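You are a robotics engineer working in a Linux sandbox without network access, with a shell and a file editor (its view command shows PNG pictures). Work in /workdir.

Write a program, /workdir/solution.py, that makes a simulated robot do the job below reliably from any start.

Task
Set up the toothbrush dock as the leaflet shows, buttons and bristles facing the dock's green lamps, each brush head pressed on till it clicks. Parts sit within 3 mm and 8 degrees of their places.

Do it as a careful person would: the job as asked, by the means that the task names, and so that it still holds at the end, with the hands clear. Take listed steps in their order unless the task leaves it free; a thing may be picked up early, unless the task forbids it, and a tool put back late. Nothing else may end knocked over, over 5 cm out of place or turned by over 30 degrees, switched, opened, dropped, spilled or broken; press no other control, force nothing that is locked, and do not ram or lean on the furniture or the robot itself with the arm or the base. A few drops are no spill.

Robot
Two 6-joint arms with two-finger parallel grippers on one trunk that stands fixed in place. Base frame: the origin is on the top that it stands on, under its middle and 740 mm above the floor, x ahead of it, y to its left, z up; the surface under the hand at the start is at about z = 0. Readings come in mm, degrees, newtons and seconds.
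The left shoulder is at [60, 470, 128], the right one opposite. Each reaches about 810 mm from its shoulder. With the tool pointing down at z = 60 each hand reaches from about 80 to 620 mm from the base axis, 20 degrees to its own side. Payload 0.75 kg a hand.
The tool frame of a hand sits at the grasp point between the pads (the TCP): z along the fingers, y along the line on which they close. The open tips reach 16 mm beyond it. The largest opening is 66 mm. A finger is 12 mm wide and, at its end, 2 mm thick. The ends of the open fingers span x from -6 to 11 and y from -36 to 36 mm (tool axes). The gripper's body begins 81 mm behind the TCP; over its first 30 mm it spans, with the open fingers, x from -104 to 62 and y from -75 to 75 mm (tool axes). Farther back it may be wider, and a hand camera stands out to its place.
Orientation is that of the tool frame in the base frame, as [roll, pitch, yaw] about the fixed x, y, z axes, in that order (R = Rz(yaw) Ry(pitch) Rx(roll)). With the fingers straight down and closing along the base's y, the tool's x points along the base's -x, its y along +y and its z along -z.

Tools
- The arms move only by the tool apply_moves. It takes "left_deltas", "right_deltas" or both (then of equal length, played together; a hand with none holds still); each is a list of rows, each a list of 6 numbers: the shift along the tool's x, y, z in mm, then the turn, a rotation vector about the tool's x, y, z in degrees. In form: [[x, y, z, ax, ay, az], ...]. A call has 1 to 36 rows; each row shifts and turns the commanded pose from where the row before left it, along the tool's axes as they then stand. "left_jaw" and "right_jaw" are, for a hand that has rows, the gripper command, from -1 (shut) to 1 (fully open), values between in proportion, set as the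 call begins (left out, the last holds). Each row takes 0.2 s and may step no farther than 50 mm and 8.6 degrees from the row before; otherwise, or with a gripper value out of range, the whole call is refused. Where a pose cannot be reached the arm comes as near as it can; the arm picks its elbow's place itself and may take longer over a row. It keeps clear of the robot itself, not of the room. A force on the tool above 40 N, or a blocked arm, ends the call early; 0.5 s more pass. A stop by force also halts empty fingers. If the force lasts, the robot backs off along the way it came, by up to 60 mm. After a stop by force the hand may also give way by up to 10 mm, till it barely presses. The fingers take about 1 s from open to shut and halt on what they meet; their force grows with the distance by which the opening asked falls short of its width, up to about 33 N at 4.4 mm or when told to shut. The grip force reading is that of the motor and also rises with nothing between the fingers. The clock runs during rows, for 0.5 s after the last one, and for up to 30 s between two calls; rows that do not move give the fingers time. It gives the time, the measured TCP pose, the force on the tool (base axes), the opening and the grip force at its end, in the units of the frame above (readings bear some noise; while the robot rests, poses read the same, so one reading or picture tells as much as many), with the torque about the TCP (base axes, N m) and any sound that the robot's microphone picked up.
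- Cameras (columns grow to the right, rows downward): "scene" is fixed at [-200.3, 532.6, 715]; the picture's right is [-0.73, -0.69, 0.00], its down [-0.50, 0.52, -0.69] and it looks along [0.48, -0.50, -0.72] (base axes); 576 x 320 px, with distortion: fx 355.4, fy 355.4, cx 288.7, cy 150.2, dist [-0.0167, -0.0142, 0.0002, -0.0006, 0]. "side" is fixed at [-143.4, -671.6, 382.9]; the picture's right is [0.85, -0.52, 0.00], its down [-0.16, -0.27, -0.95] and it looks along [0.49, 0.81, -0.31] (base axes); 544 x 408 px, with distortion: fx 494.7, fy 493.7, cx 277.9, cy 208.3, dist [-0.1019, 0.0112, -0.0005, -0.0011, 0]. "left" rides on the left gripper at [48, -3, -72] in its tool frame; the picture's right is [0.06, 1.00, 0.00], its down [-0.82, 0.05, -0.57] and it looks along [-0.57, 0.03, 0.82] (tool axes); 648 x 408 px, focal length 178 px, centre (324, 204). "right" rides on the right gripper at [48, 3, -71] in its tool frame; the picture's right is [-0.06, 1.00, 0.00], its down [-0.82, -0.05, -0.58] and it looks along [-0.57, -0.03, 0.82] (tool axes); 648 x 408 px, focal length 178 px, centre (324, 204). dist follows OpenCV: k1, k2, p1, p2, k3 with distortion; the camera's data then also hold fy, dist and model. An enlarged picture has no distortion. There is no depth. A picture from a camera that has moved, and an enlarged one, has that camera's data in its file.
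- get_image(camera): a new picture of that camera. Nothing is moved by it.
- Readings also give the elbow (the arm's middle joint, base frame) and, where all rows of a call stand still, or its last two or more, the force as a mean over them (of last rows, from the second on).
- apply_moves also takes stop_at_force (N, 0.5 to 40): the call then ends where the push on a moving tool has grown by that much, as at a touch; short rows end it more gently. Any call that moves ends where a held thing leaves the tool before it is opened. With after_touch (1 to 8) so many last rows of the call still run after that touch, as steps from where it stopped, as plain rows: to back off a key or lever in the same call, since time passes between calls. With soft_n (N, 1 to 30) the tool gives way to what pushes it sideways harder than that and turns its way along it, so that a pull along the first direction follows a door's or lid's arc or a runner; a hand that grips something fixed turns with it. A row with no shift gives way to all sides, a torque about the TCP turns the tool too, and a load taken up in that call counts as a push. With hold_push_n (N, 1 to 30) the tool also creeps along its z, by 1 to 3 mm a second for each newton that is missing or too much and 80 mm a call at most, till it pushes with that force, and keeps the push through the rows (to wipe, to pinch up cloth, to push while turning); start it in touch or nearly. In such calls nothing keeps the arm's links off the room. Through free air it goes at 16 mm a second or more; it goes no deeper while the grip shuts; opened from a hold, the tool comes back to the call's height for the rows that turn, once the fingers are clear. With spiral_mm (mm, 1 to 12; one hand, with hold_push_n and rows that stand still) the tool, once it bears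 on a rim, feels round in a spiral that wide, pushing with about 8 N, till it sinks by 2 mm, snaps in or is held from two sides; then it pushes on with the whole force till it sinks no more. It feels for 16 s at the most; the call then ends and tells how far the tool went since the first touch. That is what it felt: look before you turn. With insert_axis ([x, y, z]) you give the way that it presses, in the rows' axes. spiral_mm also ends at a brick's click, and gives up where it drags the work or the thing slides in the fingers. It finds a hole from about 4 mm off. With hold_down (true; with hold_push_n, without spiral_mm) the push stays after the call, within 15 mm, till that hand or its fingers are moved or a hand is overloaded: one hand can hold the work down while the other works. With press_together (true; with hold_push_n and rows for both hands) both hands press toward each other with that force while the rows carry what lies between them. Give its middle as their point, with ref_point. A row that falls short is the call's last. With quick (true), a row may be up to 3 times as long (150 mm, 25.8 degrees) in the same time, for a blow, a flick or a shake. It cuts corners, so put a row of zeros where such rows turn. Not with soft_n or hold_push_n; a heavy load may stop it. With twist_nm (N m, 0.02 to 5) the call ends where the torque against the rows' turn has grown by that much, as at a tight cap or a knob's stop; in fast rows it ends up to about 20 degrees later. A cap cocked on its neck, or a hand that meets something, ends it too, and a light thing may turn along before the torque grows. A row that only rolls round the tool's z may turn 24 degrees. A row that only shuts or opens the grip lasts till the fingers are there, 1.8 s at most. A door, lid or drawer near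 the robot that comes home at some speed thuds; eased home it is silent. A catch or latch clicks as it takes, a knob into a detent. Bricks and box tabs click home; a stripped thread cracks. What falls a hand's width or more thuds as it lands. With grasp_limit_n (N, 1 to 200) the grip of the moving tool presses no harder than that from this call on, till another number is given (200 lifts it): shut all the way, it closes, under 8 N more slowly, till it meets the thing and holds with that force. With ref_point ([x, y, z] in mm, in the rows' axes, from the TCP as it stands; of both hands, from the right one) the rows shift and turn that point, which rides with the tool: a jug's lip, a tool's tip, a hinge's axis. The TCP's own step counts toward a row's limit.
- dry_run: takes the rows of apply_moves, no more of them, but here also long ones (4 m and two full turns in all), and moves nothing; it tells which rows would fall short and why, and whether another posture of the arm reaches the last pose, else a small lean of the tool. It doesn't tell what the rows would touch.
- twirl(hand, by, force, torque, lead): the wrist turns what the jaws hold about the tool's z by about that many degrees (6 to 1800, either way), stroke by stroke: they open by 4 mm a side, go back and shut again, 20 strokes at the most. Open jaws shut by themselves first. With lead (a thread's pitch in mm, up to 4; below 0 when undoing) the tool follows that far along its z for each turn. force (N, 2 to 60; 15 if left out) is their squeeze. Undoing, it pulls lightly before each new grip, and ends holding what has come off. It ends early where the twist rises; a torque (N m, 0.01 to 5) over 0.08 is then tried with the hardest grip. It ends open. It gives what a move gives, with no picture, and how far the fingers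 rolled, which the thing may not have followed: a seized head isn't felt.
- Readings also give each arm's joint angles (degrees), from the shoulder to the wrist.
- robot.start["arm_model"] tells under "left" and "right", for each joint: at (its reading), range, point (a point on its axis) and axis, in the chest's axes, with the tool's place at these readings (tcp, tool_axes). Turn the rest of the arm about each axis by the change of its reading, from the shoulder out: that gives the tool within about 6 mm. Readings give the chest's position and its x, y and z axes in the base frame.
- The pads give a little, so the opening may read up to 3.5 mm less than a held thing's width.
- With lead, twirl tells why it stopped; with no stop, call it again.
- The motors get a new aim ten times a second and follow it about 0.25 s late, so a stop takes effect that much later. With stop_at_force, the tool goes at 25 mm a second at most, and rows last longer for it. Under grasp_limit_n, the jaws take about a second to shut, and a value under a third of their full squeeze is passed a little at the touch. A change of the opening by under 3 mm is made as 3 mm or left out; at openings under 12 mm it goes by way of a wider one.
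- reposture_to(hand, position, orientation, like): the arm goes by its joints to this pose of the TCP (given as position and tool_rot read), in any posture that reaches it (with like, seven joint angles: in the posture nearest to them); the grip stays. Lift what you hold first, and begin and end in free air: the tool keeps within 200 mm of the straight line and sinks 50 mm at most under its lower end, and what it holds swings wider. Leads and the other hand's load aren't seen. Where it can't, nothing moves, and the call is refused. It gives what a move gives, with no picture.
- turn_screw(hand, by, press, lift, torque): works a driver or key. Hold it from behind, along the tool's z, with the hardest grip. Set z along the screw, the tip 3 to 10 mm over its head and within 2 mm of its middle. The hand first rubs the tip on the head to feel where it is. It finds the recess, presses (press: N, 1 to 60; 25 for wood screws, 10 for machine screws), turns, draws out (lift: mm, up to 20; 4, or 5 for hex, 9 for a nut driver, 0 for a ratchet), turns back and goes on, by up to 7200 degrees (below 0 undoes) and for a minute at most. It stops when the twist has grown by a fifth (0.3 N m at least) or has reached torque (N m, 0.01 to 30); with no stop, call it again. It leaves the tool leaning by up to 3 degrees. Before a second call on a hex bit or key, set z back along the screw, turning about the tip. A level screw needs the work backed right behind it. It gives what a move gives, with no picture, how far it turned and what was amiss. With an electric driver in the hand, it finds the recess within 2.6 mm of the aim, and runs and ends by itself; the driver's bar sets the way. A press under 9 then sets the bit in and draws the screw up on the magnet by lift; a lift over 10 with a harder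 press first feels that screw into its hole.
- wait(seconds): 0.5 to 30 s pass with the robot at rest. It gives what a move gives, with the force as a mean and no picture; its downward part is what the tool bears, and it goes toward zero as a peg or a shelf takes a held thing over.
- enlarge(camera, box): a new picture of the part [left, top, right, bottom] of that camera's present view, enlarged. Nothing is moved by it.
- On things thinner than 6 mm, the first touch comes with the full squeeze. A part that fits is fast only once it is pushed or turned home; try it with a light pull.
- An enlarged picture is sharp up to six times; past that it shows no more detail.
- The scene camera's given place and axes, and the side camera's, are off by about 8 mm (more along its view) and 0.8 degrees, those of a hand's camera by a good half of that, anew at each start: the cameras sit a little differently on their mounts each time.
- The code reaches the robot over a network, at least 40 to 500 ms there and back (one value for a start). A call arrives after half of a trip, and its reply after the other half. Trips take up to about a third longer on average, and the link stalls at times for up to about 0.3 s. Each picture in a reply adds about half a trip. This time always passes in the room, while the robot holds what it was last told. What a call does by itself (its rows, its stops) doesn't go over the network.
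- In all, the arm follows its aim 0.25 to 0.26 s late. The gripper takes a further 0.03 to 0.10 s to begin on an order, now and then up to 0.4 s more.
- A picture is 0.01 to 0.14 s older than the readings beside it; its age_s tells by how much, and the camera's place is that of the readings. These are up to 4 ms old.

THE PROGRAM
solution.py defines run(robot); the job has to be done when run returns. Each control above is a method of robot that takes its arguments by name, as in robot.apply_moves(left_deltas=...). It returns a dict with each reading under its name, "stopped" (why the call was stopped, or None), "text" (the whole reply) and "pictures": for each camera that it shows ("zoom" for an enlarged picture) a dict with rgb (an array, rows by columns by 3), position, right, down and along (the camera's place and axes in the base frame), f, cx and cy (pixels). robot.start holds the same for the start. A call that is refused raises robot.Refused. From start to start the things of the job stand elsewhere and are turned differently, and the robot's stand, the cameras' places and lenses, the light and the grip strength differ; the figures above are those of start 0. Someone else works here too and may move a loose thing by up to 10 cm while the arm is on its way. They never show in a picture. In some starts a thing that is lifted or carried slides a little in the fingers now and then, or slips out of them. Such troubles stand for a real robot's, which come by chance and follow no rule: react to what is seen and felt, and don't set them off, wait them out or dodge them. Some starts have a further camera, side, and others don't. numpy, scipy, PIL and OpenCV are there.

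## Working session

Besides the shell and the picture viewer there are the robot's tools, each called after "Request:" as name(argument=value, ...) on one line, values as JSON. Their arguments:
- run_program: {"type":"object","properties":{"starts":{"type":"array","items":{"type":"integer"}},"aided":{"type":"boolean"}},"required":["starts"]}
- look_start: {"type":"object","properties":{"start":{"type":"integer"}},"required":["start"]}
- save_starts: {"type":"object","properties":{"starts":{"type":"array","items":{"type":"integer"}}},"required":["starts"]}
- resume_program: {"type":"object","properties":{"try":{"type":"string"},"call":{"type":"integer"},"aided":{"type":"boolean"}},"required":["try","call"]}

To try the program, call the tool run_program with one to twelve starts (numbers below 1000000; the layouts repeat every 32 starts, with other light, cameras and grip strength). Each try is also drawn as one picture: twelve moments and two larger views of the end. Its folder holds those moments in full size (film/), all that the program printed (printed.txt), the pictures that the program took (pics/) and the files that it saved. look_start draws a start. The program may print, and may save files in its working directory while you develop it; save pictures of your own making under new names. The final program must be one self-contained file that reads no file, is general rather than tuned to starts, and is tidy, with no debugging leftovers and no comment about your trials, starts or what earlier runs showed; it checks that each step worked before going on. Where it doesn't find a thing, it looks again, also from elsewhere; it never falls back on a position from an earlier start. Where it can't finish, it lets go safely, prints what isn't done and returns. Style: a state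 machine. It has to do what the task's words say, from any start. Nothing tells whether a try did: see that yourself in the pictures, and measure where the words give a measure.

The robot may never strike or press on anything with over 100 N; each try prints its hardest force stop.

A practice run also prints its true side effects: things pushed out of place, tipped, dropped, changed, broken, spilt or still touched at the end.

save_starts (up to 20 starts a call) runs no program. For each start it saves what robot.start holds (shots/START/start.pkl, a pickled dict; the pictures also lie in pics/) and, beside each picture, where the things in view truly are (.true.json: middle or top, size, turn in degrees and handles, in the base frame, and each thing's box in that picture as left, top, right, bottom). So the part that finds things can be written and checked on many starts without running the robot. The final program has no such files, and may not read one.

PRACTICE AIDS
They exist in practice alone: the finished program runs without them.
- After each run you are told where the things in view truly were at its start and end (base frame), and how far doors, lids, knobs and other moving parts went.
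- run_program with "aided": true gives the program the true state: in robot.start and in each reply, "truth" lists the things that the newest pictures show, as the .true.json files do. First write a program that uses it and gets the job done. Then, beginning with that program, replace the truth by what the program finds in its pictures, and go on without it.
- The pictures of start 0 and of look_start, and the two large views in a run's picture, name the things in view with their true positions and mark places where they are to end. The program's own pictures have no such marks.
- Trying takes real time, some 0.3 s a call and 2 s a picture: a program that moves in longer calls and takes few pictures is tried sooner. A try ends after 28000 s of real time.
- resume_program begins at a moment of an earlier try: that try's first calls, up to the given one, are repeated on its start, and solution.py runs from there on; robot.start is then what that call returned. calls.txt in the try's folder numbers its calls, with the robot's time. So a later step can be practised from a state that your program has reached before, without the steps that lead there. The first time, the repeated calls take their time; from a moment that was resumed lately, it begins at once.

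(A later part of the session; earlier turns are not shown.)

Request:
run_program(starts=[21,32,33,34,36,37,38,39], aided=true)

```text
start 21: the program ran to its end; ended at 957 s after 550 calls; force stops 0; side effects: none; picture: runs/035_start21/film.png
truly, at the start (base frame, mm): toothbrush dock middle [292.0, 87.0, 21.0], turned -179.0 degrees; drip tray middle [73.0, 240.0, 8.0], turned -28.0 degrees; pink toothbrush handle middle [284.0, 279.0, 93.0], turned -110.0 degrees; yellow name ring middle [107.0, 8.0, 5.0], turned -6.0 degrees; black toothbrush handle middle [357.0, 387.0, 93.0], turned -146.0 degrees; green name ring middle [135.0, 70.0, 5.0], turned -31.0 degrees; teal toothbrush handle middle [321.0, 333.0, 93.0], turned -116.0 degrees; orange name ring middle [170.0, -95.0, 5.0], turned -150.0 degrees; brush head middle [334.0, -47.0, 50.0], turned -85.0 degrees; brush head middle [339.0, -101.0, 50.0], turned -85.0 degrees; brush head middle [343.0, -156.0, 50.0], turned -85.0 degrees; peg board middle [341.0, -101.0, 14.0], turned -85.0 degrees; leaflet middle [514.0, 100.0, 133.0], turned -90.0 degrees; handle block middle [321.0, 333.0, 12.0], turned -124.0 degrees
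truly, at the end (base frame, mm): toothbrush dock middle [292.0, 87.0, 21.0], turned -179.0 degrees; drip tray middle [293.0, 82.0, 32.0], turned 1.0 degrees; pink toothbrush handle middle [352.0, 84.0, 116.0], turned -177.0 degrees; yellow name ring middle [352.0, 85.0, 173.0], turned 46.0 degrees; black toothbrush handle middle [292.0, 83.0, 116.0], turned 180.0 degrees; green name ring middle [292.0, 83.0, 173.0], turned 19.0 degrees; teal toothbrush handle middle [232.0, 81.0, 116.0], turned -178.0 degrees; orange name ring middle [232.0, 81.0, 173.0], turned 166.0 degrees; brush head middle [352.0, 86.0, 215.0], turned -177.0 degrees; brush head middle [232.0, 83.0, 215.0], turned -177.0 degrees; brush head middle [292.0, 85.0, 215.0], turned -180.0 degrees; handle block middle [319.0, 334.0, 12.0], turned -124.0 degrees
The dock is set up.

start 32: the program ran to its end; ended at 746 s after 493 calls; force stops 0; side effects: none; picture: runs/035_start32/film.png
truly, at the start (base frame, mm): toothbrush dock middle [295.0, 64.0, 21.0], turned -103.0 degrees; drip tray middle [89.0, 240.0, 8.0], turned 147.0 degrees; pink toothbrush handle middle [293.0, 256.0, 93.0], turned -81.0 degrees; yellow name ring middle [64.0, -146.0, 5.0], turned 52.0 degrees; black toothbrush handle middle [305.0, 385.0, 93.0], turned -117.0 degrees; green name ring middle [212.0, -292.0, 5.0], turned 86.0 degrees; teal toothbrush handle middle [299.0, 321.0, 93.0], turned -87.0 degrees; orange name ring middle [105.0, -26.0, 5.0], turned -150.0 degrees; brush head middle [309.0, -103.0, 50.0], turned -120.0 degrees; brush head middle [282.0, -151.0, 50.0], turned -120.0 degrees; brush head middle [255.0, -199.0, 50.0], turned -120.0 degrees; peg board middle [284.0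, -152.0, 14.0], turned -120.0 degrees; leaflet middle [530.0, -45.0, 133.0], turned -76.0 degrees; handle block middle [299.0, 321.0, 12.0], turned -95.0 degrees
truly, at the end (base frame, mm): toothbrush dock middle [295.0, 64.0, 21.0], turned -103.0 degrees; drip tray middle [301.0, 62.0, 32.0], turned -103.0 degrees; pink toothbrush handle middle [313.0, 122.0, 116.0], turned -103.0 degrees; yellow name ring middle [314.0, 122.0, 173.0], turned -52.0 degrees; black toothbrush handle middle [300.0, 63.0, 116.0], turned -102.0 degrees; green name ring middle [300.0, 63.0, 173.0], turned 12.0 degrees; teal toothbrush handle middle [286.0, 4.0, 116.0], turned -104.0 degrees; orange name ring middle [286.0, 4.0, 173.0], turned 156.0 degrees; brush head middle [298.0, 63.0, 216.0], turned -103.0 degrees; brush head middle [285.0, 5.0, 215.0], turned -104.0 degrees; brush head middle [312.0, 122.0, 215.0], turned -104.0 degrees; handle block middle [298.0, 321.0, 12.0], turned -95.0 degrees; peg board middle [281.0, -155.0, 14.0], turned -120.0 degrees
The dock is set up.

start 33: the program ran to its end; ended at 819 s after 523 calls; force stops 0; side effects: none; picture: runs/035_start33/film.png
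truly, at the start (base frame, mm): toothbrush dock middle [246.0, 70.0, 21.0], turned 93.0 degrees; drip tray middle [56.0, 225.0, 8.0], turned 126.0 degrees; pink toothbrush handle middle [371.0, 323.0, 93.0], turned -91.0 degrees; yellow name ring middle [61.0, 54.0, 5.0], turned -63.0 degrees; black toothbrush handle middle [406.0, 449.0, 93.0], turned -127.0 degrees; green name ring middle [223.0, -79.0, 5.0], turned -164.0 degrees; teal toothbrush handle middle [389.0, 386.0, 93.0], turned -97.0 degrees; orange name ring middle [272.0, -251.0, 5.0], turned -157.0 degrees; brush head middle [277.0, -78.0, 50.0], turned -90.0 degrees; brush head middle [278.0, -133.0, 50.0], turned -90.0 degrees; brush head middle [278.0, -188.0, 50.0], turned -90.0 degrees; peg board middle [279.0, -133.0, 14.0], turned -90.0 degrees; leaflet middle [503.0, 17.0, 133.0], turned -97.0 degrees; handle block middle [389.0, 386.0, 12.0], turned -105.0 degrees
truly, at the end (base frame, mm): toothbrush dock middle [246.0, 69.0, 21.0], turned 93.0 degrees; drip tray middle [241.0, 69.0, 32.0], turned 93.0 degrees; pink toothbrush handle middle [244.0, 9.0, 116.0], turned 94.0 degrees; yellow name ring middle [244.0, 9.0, 173.0], turned -8.0 degrees; black toothbrush handle middle [241.0, 69.0, 116.0], turned 94.0 degrees; green name ring middle [241.0, 69.0, 173.0], turned -149.0 degrees; teal toothbrush handle middle [237.0, 130.0, 116.0], turned 94.0 degrees; orange name ring middle [237.0, 130.0, 173.0], turned 177.0 degrees; brush head middle [239.0, 130.0, 215.0], turned 94.0 degrees; brush head middle [246.0, 9.0, 215.0], turned 94.0 degrees; brush head middle [243.0, 69.0, 216.0], turned 94.0 degrees; handle block middle [385.0, 387.0, 12.0], turned -105.0 degrees; peg board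 middle [276.0, -138.0, 14.0], turned -90.0 degrees
The dock is set up.

start 34: the program ran to its end; ended at 849 s after 493 calls; force stops 0; side effects: none; picture: runs/035_start34/film.png
truly, at the start (base frame, mm): toothbrush dock middle [154.0, 142.0, 21.0], turned 177.0 degrees; drip tray middle [391.0, 349.0, 8.0], turned -89.0 degrees; pink toothbrush handle middle [171.0, 267.0, 93.0], turned -115.0 degrees; yellow name ring middle [212.0, 6.0, 5.0], turned -156.0 degrees; black toothbrush handle middle [253.0, 368.0, 93.0], turned -151.0 degrees; green name ring middle [115.0, -51.0, 5.0], turned 19.0 degrees; teal toothbrush handle middle [212.0, 318.0, 93.0], turned -121.0 degrees; orange name ring middle [116.0, 56.0, 5.0], turned -103.0 degrees; brush head middle [350.0, -147.0, 50.0], turned -130.0 degrees; brush head middle [315.0, -189.0, 50.0], turned -130.0 degrees; brush head middle [279.0, -232.0, 50.0], turned -130.0 degrees; handle block middle [212.0, 318.0, 12.0], turned -129.0 degrees; peg board middle [316.0, -191.0, 14.0], turned -130.0 degrees; leaflet middle [571.0, 102.0, 133.0], turned -88.0 degrees
truly, at the end (base frame, mm): toothbrush dock middle [154.0, 142.0, 21.0], turned 177.0 degrees; drip tray middle [155.0, 136.0, 32.0], turned 177.0 degrees; pink toothbrush handle middle [214.0, 135.0, 116.0], turned 177.0 degrees; yellow name ring middle [214.0, 135.0, 173.0], turned -157.0 degrees; black toothbrush handle middle [154.0, 137.0, 116.0], turned 177.0 degrees; green name ring middle [154.0, 137.0, 173.0], turned -18.0 degrees; teal toothbrush handle middle [94.0, 140.0, 116.0], turned 177.0 degrees; orange name ring middle [94.0, 140.0, 173.0], turned -65.0 degrees; brush head middle [154.0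, 139.0, 215.0], turned 178.0 degrees; brush head middle [94.0, 142.0, 215.0], turned 176.0 degrees; brush head middle [214.0, 136.0, 215.0], turned 176.0 degrees; handle block middle [211.0, 319.0, 12.0], turned -129.0 degrees; peg board middle [312.0, -195.0, 14.0], turned -130.0 degrees
The dock is set up.

start 36: the program ran to its end; ended at 891 s after 481 calls; force stops 0; side effects: none; picture: runs/035_start36/film.png
truly, at the start (base frame, mm): toothbrush dock middle [324.0, 74.0, 21.0], turned 155.0 degrees; drip tray middle [100.0, 141.0, 8.0], turned -46.0 degrees; pink toothbrush handle middle [237.0, 296.0, 93.0], turned -97.0 degrees; yellow name ring middle [160.0, -152.0, 5.0], turned -171.0 degrees; black toothbrush handle middle [283.0, 418.0, 93.0], turned -133.0 degrees; green name ring middle [208.0, -225.0, 5.0], turned 75.0 degrees; teal toothbrush handle middle [260.0, 357.0, 93.0], turned -103.0 degrees; orange name ring middle [195.0, -38.0, 5.0], turned 86.0 degrees; brush head middle [339.0, -143.0, 50.0], turned -119.0 degrees; brush head middle [312.0, -191.0, 50.0], turned -119.0 degrees; brush head middle [285.0, -239.0, 50.0], turned -119.0 degrees; handle block middle [260.0, 357.0, 12.0], turned -111.0 degrees; peg board middle [314.0, -192.0, 14.0], turned -119.0 degrees; leaflet middle [560.0, 96.0, 133.0], turned -91.0 degrees
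truly, at the end (base frame, mm): toothbrush dock middle [324.0, 74.0, 21.0], turned 155.0 degrees; drip tray middle [323.0, 69.0, 32.0], turned 156.0 degrees; pink toothbrush handle middle [377.0, 44.0, 116.0], turned 155.0 degrees; yellow name ring middle [376.0, 44.0, 173.0], turned 52.0 degrees; black toothbrush handle middle [322.0, 70.0, 116.0], turned 157.0 degrees; green name ring middle [322.0, 70.0, 173.0], turned -138.0 degrees; teal toothbrush handle middle [268.0, 94.0, 116.0], turned 156.0 degrees; orange name ring middle [268.0, 94.0, 173.0], turned 23.0 degrees; brush head middle [269.0, 96.0, 216.0], turned 156.0 degrees; brush head middle [377.0, 46.0, 215.0], turned 156.0 degrees; brush head middle [323.0, 72.0, 215.0], turned 156.0 degrees; handle block middle [258.0, 358.0, 12.0], turned -111.0 degrees; peg board middle [309.0, -197.0, 14.0], turned -119.0 degrees
The dock is set up.

start 37: the program ran to its end; ended at 755 s after 485 calls; force stops 0; side effects: none; picture: runs/035_start37/film.png
truly, at the start (base frame, mm): toothbrush dock middle [269.0, 96.0, 21.0], turned 66.0 degrees; drip tray middle [210.0, 330.0, 8.0], turned 138.0 degrees; pink toothbrush handle middle [465.0, 313.0, 93.0], turned -79.0 degrees; yellow name ring middle [293.0, -273.0, 5.0], turned -176.0 degrees; black toothbrush handle middle [472.0, 442.0, 93.0], turned -115.0 degrees; green name ring middle [442.0, -247.0, 5.0], turned -142.0 degrees; teal toothbrush handle middle [468.0, 377.0, 93.0], turned -85.0 degrees; orange name ring middle [366.0, -46.0, 5.0], turned -106.0 degrees; brush head middle [429.0, -27.0, 50.0], turned -83.0 degrees; brush head middle [435.0, -81.0, 50.0], turned -83.0 degrees; brush head middle [442.0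, -136.0, 50.0], turned -83.0 degrees; handle block middle [468.0, 377.0, 12.0], turned -93.0 degrees; peg board middle [437.0, -81.0, 14.0], turned -83.0 degrees; leaflet middle [632.0, 13.0, 133.0], turned -98.0 degrees
truly, at the end (base frame, mm): toothbrush dock middle [269.0, 96.0, 21.0], turned 66.0 degrees; drip tray middle [264.0, 98.0, 32.0], turned 66.0 degrees; pink toothbrush handle middle [239.0, 43.0, 116.0], turned 66.0 degrees; yellow name ring middle [239.0, 42.0, 173.0], turned 102.0 degrees; black toothbrush handle middle [264.0, 98.0, 116.0], turned 66.0 degrees; green name ring middle [264.0, 98.0, 173.0], turned 164.0 degrees; teal toothbrush handle middle [289.0, 152.0, 116.0], turned 66.0 degrees; orange name ring middle [289.0, 152.0, 173.0], turned 149.0 degrees; brush head middle [241.0, 42.0, 216.0], turned 66.0 degrees; brush head middle [291.0, 151.0, 216.0], turned 66.0 degrees; brush head middle [266.0, 97.0, 215.0], turned 66.0 degrees; handle block middle [466.0, 378.0, 12.0], turned -93.0 degrees
The dock is set up.

start 38: the program ran to its end; ended at 686 s after 476 calls; force stops 0; side effects: none; picture: runs/035_start38/film.png
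truly, at the start (base frame, mm): toothbrush dock middle [256.0, 4.0, 21.0], turned 16.0 degrees; drip tray middle [249.0, 272.0, 8.0], turned -95.0 degrees; pink toothbrush handle middle [512.0, 92.0, 93.0], turned -65.0 degrees; yellow name ring middle [159.0, -168.0, 5.0], turned -117.0 degrees; black toothbrush handle middle [487.0, 220.0, 93.0], turned -101.0 degrees; green name ring middle [178.0, -230.0, 5.0], turned 160.0 degrees; teal toothbrush handle middle [500.0, 156.0, 93.0], turned -71.0 degrees; orange name ring middle [283.0, -123.0, 5.0], turned 34.0 degrees; brush head middle [433.0, -105.0, 50.0], turned -59.0 degrees; brush head middle [461.0, -152.0, 50.0], turned -59.0 degrees; brush head middle [489.0, -199.0, 50.0], turned -59.0 degrees; peg board middle [463.0, -151.0, 14.0], turned -59.0 degrees; handle block middle [500.0, 156.0, 12.0], turned -79.0 degrees; leaflet middle [675.0, 14.0, 133.0], turned -92.0 degrees
truly, at the end (base frame, mm): toothbrush dock middle [256.0, 4.0, 21.0], turned 16.0 degrees; drip tray middle [254.0, 8.0, 32.0], turned -165.0 degrees; pink toothbrush handle middle [196.0, -8.0, 116.0], turned 15.0 degrees; yellow name ring middle [196.0, -9.0, 173.0], turned -122.0 degrees; black toothbrush handle middle [254.0, 8.0, 116.0], turned 17.0 degrees; green name ring middle [254.0, 9.0, 173.0], turned -64.0 degrees; teal toothbrush handle middle [312.0, 25.0, 116.0], turned 16.0 degrees; orange name ring middle [312.0, 24.0, 173.0], turned -21.0 degrees; brush head middle [197.0, -10.0, 215.0], turned 14.0 degrees; brush head middle [255.0, 6.0, 216.0], turned 16.0 degrees; brush head middle [313.0, 23.0, 216.0], turned 14.0 degrees
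The dock is set up.

start 39: the program ran to its end; ended at 834 s after 499 calls; force stops 0; side effects: none; picture: runs/035_start39/film.png
truly, at the start (base frame, mm): toothbrush dock middle [389.0, 146.0, 21.0], turned 44.0 degrees; drip tray middle [157.0, 138.0, 8.0], turned 138.0 degrees; pink toothbrush handle middle [405.0, 358.0, 93.0], turned -65.0 degrees; yellow name ring middle [300.0, 14.0, 5.0], turned 113.0 degrees; black toothbrush handle middle [381.0, 485.0, 93.0], turned -101.0 degrees; green name ring middle [414.0, -297.0, 5.0], turned 58.0 degrees; teal toothbrush handle middle [393.0, 422.0, 93.0], turned -71.0 degrees; orange name ring middle [490.0, -231.0, 5.0], turned -38.0 degrees; brush head middle [330.0, -82.0, 50.0], turned -85.0 degrees; brush head middle [335.0, -137.0, 50.0], turned -85.0 degrees; brush head middle [340.0, -192.0, 50.0], turned -85.0 degrees; handle block middle [393.0, 422.0, 12.0], turned -79.0 degrees; peg board middle [337.0, -137.0, 14.0], turned -85.0 degrees; leaflet middle [640.0, 201.0, 133.0], turned -88.0 degrees
truly, at the end (base frame, mm): toothbrush dock middle [389.0, 146.0, 21.0], turned 44.0 degrees; drip tray middle [386.0, 149.0, 32.0], turned -136.0 degrees; pink toothbrush handle middle [342.0, 107.0, 116.0], turned 44.0 degrees; yellow name ring middle [342.0, 107.0, 173.0], turned 118.0 degrees; black toothbrush handle middle [385.0, 149.0, 116.0], turned 44.0 degrees; green name ring middle [386.0, 150.0, 173.0], turned 104.0 degrees; teal toothbrush handle middle [428.0, 191.0, 116.0], turned 45.0 degrees; orange name ring middle [428.0, 191.0, 173.0], turned 27.0 degrees; brush head middle [430.0, 190.0, 215.0], turned 45.0 degrees; brush head middle [386.0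, 148.0, 215.0], turned 44.0 degrees; brush head middle [344.0, 106.0, 215.0], turned 44.0 degrees; handle block middle [392.0, 421.0, 12.0], turned -79.0 degrees
The dock is set up.
```

```bash
cd /workdir/dev && ls && wc -l m*.py head.txt && grep -h "INTERRUPTED\|LOST\|BUG" /workdir/runs/035_*/log.txt | cut -c1-200 | head -30; df -h /workdir | tail -1
```

```text
bak1
bak2
bak3
bak4
bak5
bak6
black.pkl
build.py
cmp.py
dbg.py
dev_trace.py
dg.sh
ds.py
e1.py
e2.py
e3.py
e4.py
e5.py
e6.py
e7.py
ed.py
fl.sh
head.txt
heads.pkl
layouts.py
lg.sh
m0_dev.py
m1_kin.py
m2_shape.py
m3_edge.py
m4_parts.py
m5_arm.py
m6_space.py
m7_eyes.py
m8_job.py
mont.py
old_m1.py
old_m8.py
p1.py
p2.py
p3.py
p4.py
p5.py
probe2.py
probe_lib.py
rf.py
sm.sh
t1.py
t10.py
t11.py
t12.py
t13.py
t14.py
t15.py
t16.py
t17.py
t18.py
t19.py
t2.py
t20.py
t21.py
t22.py
t23.py
t24.py
t25.py
t26.py
t27.py
t28.py
t29.py
t3.py
t30.py
t31.py
t32.py
t33.py
t34.py
t35.py
t36.py
t4.py
t40.py
t41.py
t42.py
t43.py
t44.py
t45.py
t46.py
t47.py
t48.py
t49.py
t5.py
t50.py
t51.py
t52.py
t53.py
t54.py
t6.py
t7.py
t8.py
t9.py
v1.py
vf.py
vv.py
x1.py
x2.py
x3.py
x4.py
x4a.py
x5.py
     3 m0_dev.py
   187 m1_kin.py
   160 m2_shape.py
   184 m3_edge.py
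   214 m4_parts.py
   246 m5_arm.py
   331 m6_space.py
   392 m7_eyes.py
   718 m8_job.py
    15 mont.py
     1 head.txt
  2451 total
[293 t520] INTERRUPTED stopped in row 5 (right hand): the held thing left the tool; the commanded pose is now the measured one
[202 t362] LOST green ring
/dev/vda        252G   14G   68G  17% /
```

```bash
cd /workdir/dev && cat build.py && cat head.txt && cat dev_trace.py | head -120
```

```text
import sys,re
final='final' in sys.argv; extra=[a for a in sys.argv[1:] if a.endswith('.py')]
mods=['m1_kin','m2_shape','m3_edge','m4_parts','m5_arm','m6_space','m7_eyes','m8_job']
top,body=[],[]
for m in mods:
    for l in open(f'/workdir/dev/{m}.py').read().rstrip().split('\n')+['','']:
        if l.endswith('# BUILD-DROP') or (final and l.endswith('# DEV')): continue
        if l.endswith('# BUILD-TOP'): top.append(l.replace('  # BUILD-TOP','')); continue
        body.append(l)
top=sorted(set(top),key=lambda l:('scipy' in l,'enum' not in l and 'contextlib' not in l,l))
head=open('/workdir/dev/head.txt').read()
src=head+'\n'.join(top)+'\n\n'+'\n'.join(body).rstrip()+'\n'
if not final:
    src=src.replace('    Job(robot).run()','    Job(_Spy(robot)).run()')+'\n'+open('/workdir/dev/dev_trace.py').read()
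    for a in sys.argv[1:]:
        if '@' in a:
            import glob
            r,n=a.split('@'); src+=f"\ndef run(robot): _resume(robot, '{glob.glob('/workdir/runs/'+r+'*')[0]}/st/{n}.pkl')\n"
    for e in extra: src+='\n'+open('/workdir/dev/'+e).read()
else: src=src.replace(' as trouble:',':')
compile(src,'solution.py','exec'); open('/workdir/solution.py','w').write(src); print(len(src.splitlines()),'lines')
"""Sets up the toothbrush dock: drip tray, handles, name rings, brush heads."""
import pickle, time, os
np.set_printoptions(precision=2, suppress=True, linewidth=220)
_LOG = open('log.txt', 'w'); _T0 = time.time(); _N = {'fit': 0, 'call': 0, 't': 0, 'truth': {}}
def trace(*a):
    print(f"[{_N['call']} t{_N['t']:.0f}]", *[round(x, 2) if isinstance(x, float) else x for x in a], file=_LOG, flush=True)
def trace_move(arm, reply, rows):
    trace('   mv', arm.side[0], rows, arm.tool[:3, 3].round(), 'err', arm.goal - arm.q, 'cmd', arm.command - arm.q, 'q', arm.q.round(), 'F', arm.force.round(), 'w', arm.opening, reply['stopped'] or '',
          _extra(reply))
    if _extra(reply): trace('TEXT', _extra(reply))
def _extra(reply): return ' | '.join(l for l in reply['text'].splitlines() if not l.startswith(('t:', 'left_', 'right_', 'chest', 'left joints', 'right joints')))
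def _true(t, T):
    c = carry(T, t.middle); tr = [x for x in _N.get('now') or [] if all(w in x['name'] for w in t.name.split()[:2])]
    if not tr: return ''
    x = min(tr, key=lambda x: np.linalg.norm(x['centre'] - c))
    return f"true {np.round(x['centre'], 1).tolist()} {x['yaw']:.0f}" + ''.join(f' {k}={v}' for k, v in x.items() if k not in ('name', 'centre', 'yaw', 'box', 'size'))
def trace_fit(pics, thing, T, cov, others, fit, starts):
    _N['fit'] += 1; n = _N['fit']; pic = pics[0]
    trace(' fit', n, thing.name, pic.arm.side[0], f'share {fit.share:.2f} n {fit.count} miss {fit.miss:.2f} sur {fit.surprise:.1f} f {pic.f:.0f}', 'moved', six(inv(T) @ fit.T), _true(thing, fit.T))
    os.makedirs('fits', exist_ok=True)
    pickle.dump(dict(pics=[dict(png=cv2.imencode('.png', p.raw.astype(np.uint8))[1], gain=(p.rgb.sum((0, 1)) / p.raw.sum((0, 1))), f=p.f, centre=p.centre, camera=p.camera) for p in pics],
                     name=thing.name, faced=thing.faced, T=T, cov=cov, fit=fit.T, share=fit.share, starts=np.array(starts), opening=pic.opening, tool=pic.arm.tool_at(pic.q),
                     riders=[(t.name, o) for t, o in thing.riders.items()], others=[(t.name, t.T) for t in _N['job'].eyes.known(thing) if any(s is t.shape for s, _ in others)]), open(f'fits/{n}.pkl', 'wb'))
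def trace_state(job, state):
    _N['job'] = job
    trace('STATE', state.name, job.step.part.name if job.step else '', f'real {time.time() - _T0:.0f} cpu {time.process_time():.0f}')
    os.makedirs('st', exist_ok=True)
    if not os.path.exists(f"st/{_N['call']}.pkl"): _Out(open(f"st/{_N['call']}.pkl", 'wb'), job).dump((job, state, _N['call'], _N['truth']))
class _Out(pickle.Pickler):
    def __init__(s, f, job): super().__init__(f); s.job = job
    def persistent_id(s, o):
        if isinstance(o, type) and globals().get(o.__name__) is o and o.__module__ == __name__: return ('cls', o.__name__)
        if isinstance(o, _Spy): return ('robot',)
        if isinstance(o, Shape): return ('shape', [t.name + '-' * (t.faceless is o) for t in s.job.things if o in (t.shape, t.faceless)][0])
        if isinstance(o, np.ndarray) and o.size > 200000: return ('big',)
class _In(pickle.Unpickler):
    def __init__(s, f, robot):
        super().__init__(f); s.robot = robot
        L = [make_pole(), make_dock(), make_leaflet(), make_tray(), *make_holders()] + [make_handle(c) for c, _ in BRUSHES] + [make_ring(c) for _, c in BRUSHES] + [make_head(k) for k in (1, 2, 3)]
        s.shapes = {t.name: t.shape for t in L} | {t.name + '-': t.faceless for t in L}
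    def persistent_load(s, p):
        return globals()[p[1]] if p[0] == 'cls' else s.robot if p[0] == 'robot' else s.shapes[p[1]] if p[0] == 'shape' else None
def _resume(robot, path):
    job, state, _N['call'], _N['truth'] = _In(open(path, 'rb'), _Spy(robot)).load()
    for t in job.things:
        if not hasattr(t, 'fell_at'): t.fell_at = None
        if not hasattr(t, 'misses'): t.misses = 0
        if not hasattr(t, 'sighted'): t.sighted = False
    if not hasattr(job, 'errands'): job.errands = []
    _N['fit'] = 1000; job.run(state)
def trace_trouble(e):
    import traceback
    trace('INTERRUPTED', e) if isinstance(e, Interrupted) else trace('BUG', traceback.format_exc())
def trace_plan(job):
    p = job.plan; T = job.step.part.T @ p.tool
    trace('PLAN', job.step.part.name, p.arm.side, f'cost {p.cost:.1f} lean {180 - lean_of(T):.0f}', 'q', p.arm.joints_for(T).round(), 'spot', None if p.spot is None else six(p.spot).round())
def trace_survey(job):
    for t in job.things[1:]:
        if t.T is None: trace('  survey', t.name, None); continue
        c = carry(t.T, t.middle); tr = [x for x in _N['truth'].values() if all(w in x['name'] for w in t.name.split()[:2])]
        tr = min(tr, key=lambda x: np.linalg.norm(x['centre'] - c)) if tr else None
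        trace('  survey', t.name, t.T[:3, 3].round(1), round(yaw_of(t.T), 1), round(lean_of(t.T), 1), *(('off', (c - tr['centre'])[:2].round(1), round(wrap(yaw_of(t.T) - tr['yaw']), 1)) if tr else ()))
    for a in job.arms: trace('  errors', a.errors)
    for arm, q, seen, w, mark in job.eyes.calibration.sightings: trace('  resid', arm.side[0], mark, q.round(), six(inv(job.eyes.calibration.marks[mark]) @ arm.camera_at(q) @ seen))
class _Spy:
    def __init__(s, robot): s._r = robot; s.start = robot.start; s.Refused = robot.Refused; s._see(robot.start)
    def _see(s, r):
        _N['t'] = r.get('t', _N['t']); _N['now'] = r.get('truth')
        for x in r.get('truth') or []: _N['truth'][x['name'] + (str(x['centre']) if 'head' in x['name'] else '')] = x
    def __getattr__(s, k):
        def call(**a):
            _N['call'] += 1; r = getattr(s._r, k)(**a); s._see(r); return r
        return call
def trace_views(job, views):
    if _N['call'] < 60: return
    os.makedirs('views', exist_ok=True)
    pickle.dump([dict(png=cv2.imencode('.png', p.raw.astype(np.uint8))[1], gain=(p.rgb.sum((0, 1)) / p.raw.sum((0, 1))), f=p.f, centre=p.centre, camera=p.camera, q=p.q, side=p.arm.side, opening=p.opening, rods=p.robot_rods) for p in views], open(f"views/{_N['call']}.pkl", 'wb'))
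```

```bash
cd /workdir/dev && mkdir -p bak7 && cp m*.py dev_trace.py build.py head.txt bak7/ && cat m8_job.py | sed -n 1,370p
```

```text
from m7_eyes import *  # BUILD-DROP
from contextlib import suppress  # BUILD-TOP
from enum import Enum  # BUILD-TOP
# ---------------------------------------------------------------- the job, as a state machine

State = Enum("State", "RAISE_HANDS SURVEY CHOOSE FIND_FRONT PICK CARRY SET_DOWN ALIGN INSERT PRESS TURN RELEASE CHECK RECOVER PUT_ASIDE VERIFY LET_GO PARK DONE")

# places to look at the table from, for the left hand: x, y, z, heading, tilt; a list for each attempt
LOOKOUTS = (((290, 230, 320, 180, 0), (225, 270, 305, 180, 26), (330, 240, 320, 180, -14)),
            ((200, 160, 290, 150, 16), (330, 400, 320, 90, -15), (330, 140, 310, -150, -15)),
            ((180, 330, 310, -120, 10), (260, 110, 300, 100, 0), (350, 330, 320, 180, -12)))
PARKING = (250, 470, 300, 180, 0)
ENTRY = {"tray": POST_TOP - DOCK_TOP, "handle": POST_TOP - DOCK_TOP - TRAY_FLOOR, "ring": COLLAR_TOP - SHOULDER_TOP, "head": SHAFT_TOP - COLLAR_TOP}
AIM_WITHIN = {"tray": 0.6, "handle": 0.8, "ring": 0.9, "head": 0.6}
CARRY_RISE, CLEAR_HEIGHT = 60.0, 310.0
SEATED_WITHIN = {"tray": (5.0, 2.5), "handle": (6.0, 4.0), "ring": (5.0, 8.0), "head": (8.0, 8.0)}   # height and lean; a part that is caught stands well above
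SHAFT_GRIP = 21.0   # height over its seat from which a head may grip the shaft
MOST_FORCE = 32.0
HANDLE_TOP = box_corners((36, 36, 70), (0, 0, 140))
MOST_FAILURES, MOST_MISHAPS, MOST_SEARCHES = 8, 40, 3


class Lost(Exception):
    """A thing isn't where it was last seen."""


class Step:
    """A part and its seat on the thing beneath it."""

    def __init__(self, part, base, offset, needs):
        self.part, self.base, self.offset, self.needs = part, base, pose(offset), needs
        self.focus = HANDLE_TOP if base.kind == "handle" else None
        self.seated = self.done = self.clicked = self.front_sought = False
        self.twist = 0.0   # by which a seated handle and its head are turned off the lamps
        self.failures, self.full_presses, self.barred = 0, 0, []

    @property
    def seat(self):
        return self.base.T @ self.offset

    @property
    def ready(self):
        return self.base.T is not None and all(need.done for need in self.needs)

    @property
    def on_base(self):
        off = (inv(self.seat) @ self.part.T)[:3, 3] if self.base.T is not None else np.full(3, np.inf)
        return np.linalg.norm(off[:2]) < 8 and -14 < off[2] < ENTRY[self.part.kind] + 4

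    def judge(self):
        """Decides from the poses of part and base, as one camera has just seen them, whether the step is done."""
        part, base, off = self.part, self.base, inv(self.seat) @ self.part.T
        height, lean = SEATED_WITHIN[part.kind]
        self.clicked = self.clicked and self.on_base
        pressed = part.kind != "head" or self.clicked or self.full_presses > 1 and off[2, 3] < 2.5
        self.done = self.seated = self.on_base and off[2, 3] < height and lean_of(off) < lean and pressed
        part.rests_on = base if self.on_base else None
        part.level = base.level + self.offset[2, 3] if self.seated and base.level is not None else None
        base.riders.pop(part, None)
        if self.seated:
            part.put(self.seat @ upright(0, 0, 0, yaw_of(off)))
        if self.seated and base.kind == "handle":
            base.riders[part] = inv(base.T) @ part.T
        if self.seated and part.kind == "handle":
            turns = [yaw_of(off @ offset) for piece, offset in part.pieces if piece.kind != "ring"]
            self.twist = (min(turns) + max(turns)) / 2
            self.done = part.faced and (np.abs(turns).max() < min(3.5 + self.failures, 7.0) or abs(self.twist) < 2)
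            for beneath in self.needs:
                beneath.done |= beneath.part.T is not None and beneath.on_base
        trace("judge", self.part.name, six(off), self.done, self.twist)  # DEV


class Job:
    def __init__(self, robot):
        self.robot = robot
        self.arms = [Arm(robot, side) for side in ("left", "right")]
        self.dock, self.leaflet, tray = make_dock(), make_leaflet(), make_tray()
        block, board = make_holders()
        layers = [[Step(tray, self.dock, (0, POST_Y, DOCK_TOP), [])], [], [], []]
        for number, k in enumerate((1, 0, 2)):
            handle, ring, head = make_handle(BRUSHES[k][0]), make_ring(BRUSHES[k][1]), make_head(number + 1)
            handle.holder, head.holder = block, board
            layers[1].append(Step(handle, self.dock, ((k - 1) * POST_PITCH, POST_Y, DOCK_TOP + TRAY_FLOOR), layers[0]))
            layers[2].append(Step(ring, handle, (0, 0, SHOULDER_TOP), layers[1][-1:]))
            layers[3].append(Step(head, handle, (0, 0, COLLAR_TOP), layers[2][-1:]))
        self.steps = sum(layers, [])
        self.things = [make_pole(), self.dock, self.leaflet, board, block] + [step.part for step in self.steps]
        self.eyes = Eyes(robot, self.arms, self.things)
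        self.step, self.plan, self.goal_turn = None, None, EYE
        self.errands = []   # steps whose parts are first to be put aside
        self.searching, self.parked = True, set()
        self.mishaps = self.reviews = self.carries = 0

    def run(self, state=State.RAISE_HANDS):
        while state is not State.DONE:
            trace_state(self, state)  # DEV
            try:
                state = getattr(self, state.name.lower())()
            except Lost as lost:
                trace("LOST", lost.args[0].name)  # DEV
                self.forget(lost.args[0])
                state = self.after_mishap(state)
            except Exception as trouble:
                trace_trouble(trouble)  # DEV
                state = self.after_mishap(state)
        left = [step.part.name for step in self.steps if not step.done]
        print("Not in place: " + ", ".join(left) if left else "The dock is set up.")

    def after_mishap(self, state):
        self.mishaps += 1
        if self.step:
            self.step.failures += 1
        if state in (State.LET_GO, State.PARK):
            return State.PARK if state is State.LET_GO else State.DONE
        return State.RECOVER if self.mishaps < MOST_MISHAPS else State.LET_GO

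    # ------------------------------------------------------------ moving about

    def other(self, arm):
        return self.arms[1 - self.arms.index(arm)]

    def placed(self, but=None):
        """The things with their poses; one that is lost still counts as being where it was."""
        poses = [(thing, thing.was if thing.T is None else thing.T) for thing in self.things if thing is not but and not thing.rides]
        return [(thing, T) for thing, T in poses if T is not None]

    def space(self, arm):
        """The arm's room; while things are being sought, it keeps above all that they might fill."""
        placed, floor = self.placed(but=arm.load), 0.0
        if self.searching and not arm.load:
            floor = max([thing.top + 25 for thing in self.things if thing.T is None and thing is not self.leaflet], default=0.0)
            if self.leaflet.T is None:
                placed += [(self.leaflet, upright(520, y, 0, -90)) for y in (-200, 200)]
        return Space(arm, self.other(arm), placed, floor)

    def lookout(self, arm, place):
        x, y, z, heading, tilt = place
        side = np.sign(SHOULDER[arm.side][1])
        return arm.joints_for(pose((x, side * y, z), tool_down(side * heading, tilt)))

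    def go(self, arm, q, opening=None):
        """Travels to these joint angles, with the other arm parked."""
        if joint_room(q) < -0.4:
            raise Interrupted("the place is out of reach")
        self.make_room(arm)
        self.travel(arm, q, opening)

    def make_room(self, arm):
        other = self.other(arm)
        if other not in self.parked:
            self.travel(other, self.lookout(other, PARKING))
            self.parked.add(other)

    def travel(self, arm, q, opening=None):
        route = self.space(arm).route(arm.goal, q, max(arm.opening, opening or 0), load_balls(arm))
        if route is None:
            raise Interrupted("there is no free way")
        self.parked.discard(arm)
        arm.travel(route, 24.0 if arm.load else 36.0, opening=opening)

    @staticmethod
    def rise(arm, height, pace=15.0, **options):
        """Goes straight up or down, as far as the arm reaches."""
        path = arm.joints_for(shifted(arm.tool_at(arm.goal), np.outer(np.linspace(0, height, 2 + int(abs(height) / pace))[1:], UP)))
        path[:, 0] = np.clip(path[:, 0], Q_LOW[0], Q_HIGH[0])
        path = path[np.cumprod(joint_room(path) > min(joint_room(arm.goal), 0) - 0.3) > 0]
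        if abs(height) > 1 and len(path):
            arm.travel(path, 1.1 * pace, **options)

    # ------------------------------------------------------------ finding things

    def sought(self, patience):
        """The things that aren't found, but for those that so many searches have missed."""
        return [thing for thing in self.things if thing.T is None and thing.misses < patience]

    def cargo(self, thing):
        """All that stands on a thing."""
        return [piece for other in self.things if other.rests_on is thing for piece in [other] + self.cargo(other)]

    def forget(self, thing):
        """Marks a thing as not found, with all that it stood on or under, since they may have moved together."""
        while thing.rests_on:
            thing = thing.rests_on
        lost = [piece for piece in [thing] + self.cargo(thing) if piece.T is not None]
        for piece in lost:
            piece.was, piece.T = piece.T, None
            piece.mark = piece.last_view = piece.level = None
            piece.sighted = False
            if not any(rider.kind == "head" for rider in piece.riders):
                piece.riders = {}
        for step in self.steps:
            if step.part in lost and not step.part.rides:
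                step.done = step.seated = step.front_sought = False

    def note_drop(self, arm):
        """Marks the part that left the fingers as not found; over its seat, it may have fallen into place."""
        part, arm.load, on_base = arm.load, None, self.step.on_base
        pieces = [part] + self.cargo(part)
        self.forget(part)
        for piece in pieces:
            piece.fell_at, piece.was = piece.was[:3, 3], None
        if on_base:
            part.was = self.step.seat @ self.goal_turn @ pose(SHAFT_GRIP * UP * (part.kind == "head"))

    def look_around(self, attempt):
        views = []
        for arm in self.arms:
            for place in LOOKOUTS[attempt] if not arm.load else ():
                q = self.lookout(arm, place)
                if joint_room(q) > 0 and self.space(arm).gaps(q[None], FULL_OPENING).min() > 8:
                    self.go(arm, q, FULL_OPENING)
                    views.append(self.eyes.picture(arm))
        return views

    def evidence(self, thing, views):
        for pic in views:
            pic.camera = pic.arm.camera_at(pic.q)
        cargo = self.cargo(thing) + [other for other in self.things if other.holder is thing and other.T is None]
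        return Evidence(views, thing, [other for other in self.eyes.known(but=thing) if other is not thing.holder], cargo)

    def visit(self, arm, thing, T, facing=None, unlike=()):
        """Takes the arm's camera to where it sees a thing well; False if there is no such place."""
        self.make_room(arm)
        for q in self.eyes.viewpoints(self.space(arm), thing, T, facing, unlike)[:4]:
            with suppress(Interrupted):
                self.travel(arm, q, FULL_OPENING)
                return True
        return False

    def arms_near(self, T):
        """The arms with empty hands, the nearer first."""
        return sorted((arm for arm in self.arms if not arm.load), key=lambda arm: np.linalg.norm(T[:3, 3] - SHOULDER[arm.side]))

    def inspect(self, thing, T, arms):
        """Looks closely at where a thing is guessed to be; if its outline fits, it is found, and the arm is returned."""
        propped = thing.fell_at is not None and thing.rests_on is None and (lean_of(T) > 1 or T[2, 3] > 1)
        cov = loose_spread(T, 9, 4) if thing.kind == "leaflet" else loose_spread(T, 4, 4, *((4, 4) if propped or lies(T) else (0.5, 0.4)))
        postures = {arm: [] for arm in arms}
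        for arm in 2 * arms[:1] + 2 * arms[1:]:
            if sum(map(len, postures.values())) < (3 if thing.rests_on else 2) and self.visit(arm, thing, T, unlike=postures[arm]):
                postures[arm].append(arm.q)
                fit, pic = self.eyes.identify(arm, thing, T, cov)
                if fit:
                    thing.put(fit.T)
                    thing.last_view = arm, pic.q
                    if thing.kind in ("dock", "holder"):
                        thing.mark, thing.level = self.eyes.calibration.add(arm, pic.q, fit), 0.0
                        self.update_marks()
                    return arm
        return None

    def update_marks(self):
        for thing in self.things:
            if thing.mark is not None:
                thing.T = self.eyes.calibration.marks[thing.mark]

    def calibrate(self, arm):
        """Views the dock from new postures till the arm's errors are known; False if the dock is no longer there."""
        postures, misses = [seen[1] for seen in self.eyes.calibration.sightings if seen[0] is arm], 0
        while misses < 3 and sum(seen[0] is arm for seen in self.eyes.calibration.sightings) < 4:
            fit = None
            if self.visit(arm, self.dock, self.dock.T, unlike=postures):
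                postures.append(arm.q)
                fit, pic = self.eyes.identify(arm, self.dock, self.dock.T, loose_spread(self.dock.T, 0.5, 0.2), self.dock.mark)
            if fit and abs(wrap(yaw_of(fit.T) - yaw_of(self.dock.T))) < 25:
                self.eyes.calibration.add(arm, pic.q, fit, self.dock.mark)
                self.update_marks()
            else:
                misses += 1
        return misses < 3

    def find_dock_first(self, views):
        """Finds the dock before the arms are calibrated, when each picture has to stand by itself."""
        found = [(score, T, pic.arm) for pic in views for score, T in guesses(self.evidence(self.dock, [pic]))]
        for score, T, arm in sorted(found, key=lambda guess: -guess[0])[:5]:
            if self.inspect(self.dock, T, [arm]):
                if not (self.calibrate(arm) and self.calibrate(self.other(arm))):
                    self.forget(self.dock)
                return

    def is_free(self, thing, T):
        """Whether a thing can be here without cutting into another."""
        others = [(other, other.T) for other in self.eyes.known(but=thing) if other is not thing.holder and other.holder is not thing]
        return Space(self.arms[0], None, others).room_for(carry(T, thing.inner)[None], 0.0)[0] > 1

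    def candidates(self, thing, views):
        """Poses at which to look for a thing: where it stood, on what carried it; in its holder; wherever its colour shows."""
        support, holder = thing.rests_on, thing.holder
        if thing.was is not None:
            yield support.T @ inv(support.was) @ thing.was if support and support.T is not None else thing.was
        thing.rests_on, thing.faced, evidence = None, thing.kind != "handle", self.evidence(thing, views)
        if holder and holder.T is not None:
            slots = holder.T @ upright(0, 0, 0, 180.0 * (holder.T[0, 1] < 0)) @ np.array(holder.slots)
            yield from (T for T in slots[np.argsort(-evidence.scores(slots).sum(0))] if self.is_free(thing, T))
        last = thing.fell_at if thing.was is None else thing.was[:3, 3]
        for area in [TABLE_AREA] if last is None else [last[:2, None] + (-135, 135), TABLE_AREA]:
            trace("guesses", thing.name, [(round(score, 2), six(T).round()) for score, T in guesses(evidence, area)])  # DEV
            yield from (T for score, T in guesses(evidence, area) if self.is_free(thing, T))
        thing.rests_on = support

    def find(self, thing, views):
        for T in self.candidates(thing, views):
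            arm = self.inspect(thing, T, self.arms_near(T))
            if arm:
                holder = thing.holder
                in_holder = holder and holder.T is not None and np.linalg.norm((holder.T @ np.array(holder.slots) - thing.T)[:, :3, 3], axis=1).min() < 7
                thing.rests_on, level = (holder, holder.slots[0][2, 3]) if in_holder else (None, 0.0)
                thing.level = level if abs(thing.T[2, 3] - level) < 3.5 and lean_of(thing.T) < 3 else None
                for step in self.steps:
                    if step.part is thing and step.on_base:
                        self.judge(step, arm)
                return

    def remeasure(self, arm, thing, cov, focus=None):
        """Checks that a thing is where it was, and takes its place as this camera now sees it."""
        if not (self.eyes.measure(arm, thing, cov, focus) or self.eyes.measure(arm, thing, cov + loose_spread(thing.T, 6, 6))):
            raise Lost(thing)

    def see_load(self, arm):
        """Measures how the part sits in the fingers, and tells whether it has slid much."""
        before = arm.in_hand
        if not self.eyes.measure_load(arm):
            raise Interrupted("the part doesn't show in the fingers")
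        return np.abs(six(inv(before) @ arm.in_hand)).max() > 4

    def judge(self, step, arm):
        """Judges a step whose part this arm has just measured."""
        self.eyes.measure(arm, step.base, loose_spread(step.base.T, 1.0, 0.7), step.focus)
        step.judge()

    def review(self, step):
        """Judges a step anew from a good view of its part, and of the head that the part may carry."""
        part, postures, seen = step.part, [], False
        part.sighted = False
        for arm in 2 * self.arms_near(part.T):
            if self.visit(arm, part, part.T, -part.T[:3, 1] if part.kind == "handle" else None, postures):
                postures.append(arm.q)
                if self.eyes.measure(arm, part, loose_spread(part.T, 1.5, 2.5)):
                    for other in self.steps:
                        head = other.part
                        if head.kind == "head" and head in part.riders and self.eyes.measure(arm, head, loose_spread(head.T, 1.0, 3.0)):
                            other.judge()
                    self.judge(step, arm)
                    seen = True
                    if part.kind != "handle" or part.sighted:
                        break
        if postures and not seen:
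            raise Lost(part)

    # ------------------------------------------------------------ states

    def raise_hands(self):
        for arm in self.arms:
            self.rise(arm, max(CLEAR_HEIGHT - arm.tool[2, 3], 0), 25.0)
        for arm in self.arms:
            arm.travel([self.lookout(arm, PARKING)], 36.0)
            self.parked.add(arm)
        for arm in self.arms:
            for place in LOOKOUTS[0]:
                self.go(arm, self.lookout(arm, place), FULL_OPENING)
                self.eyes.picture(arm)
                pics = []
                for opening in (FULL_OPENING, 24.0):
                    arm.set_opening(opening)
                    pics.append(self.eyes.picture(arm, carry(arm.tool, box_corners((14, opening + 24, 26), (3, 0, 4))), 12.0))
                if self.eyes.find_fingers(arm, pics):
                    break
        return State.SURVEY

    def survey(self):
```

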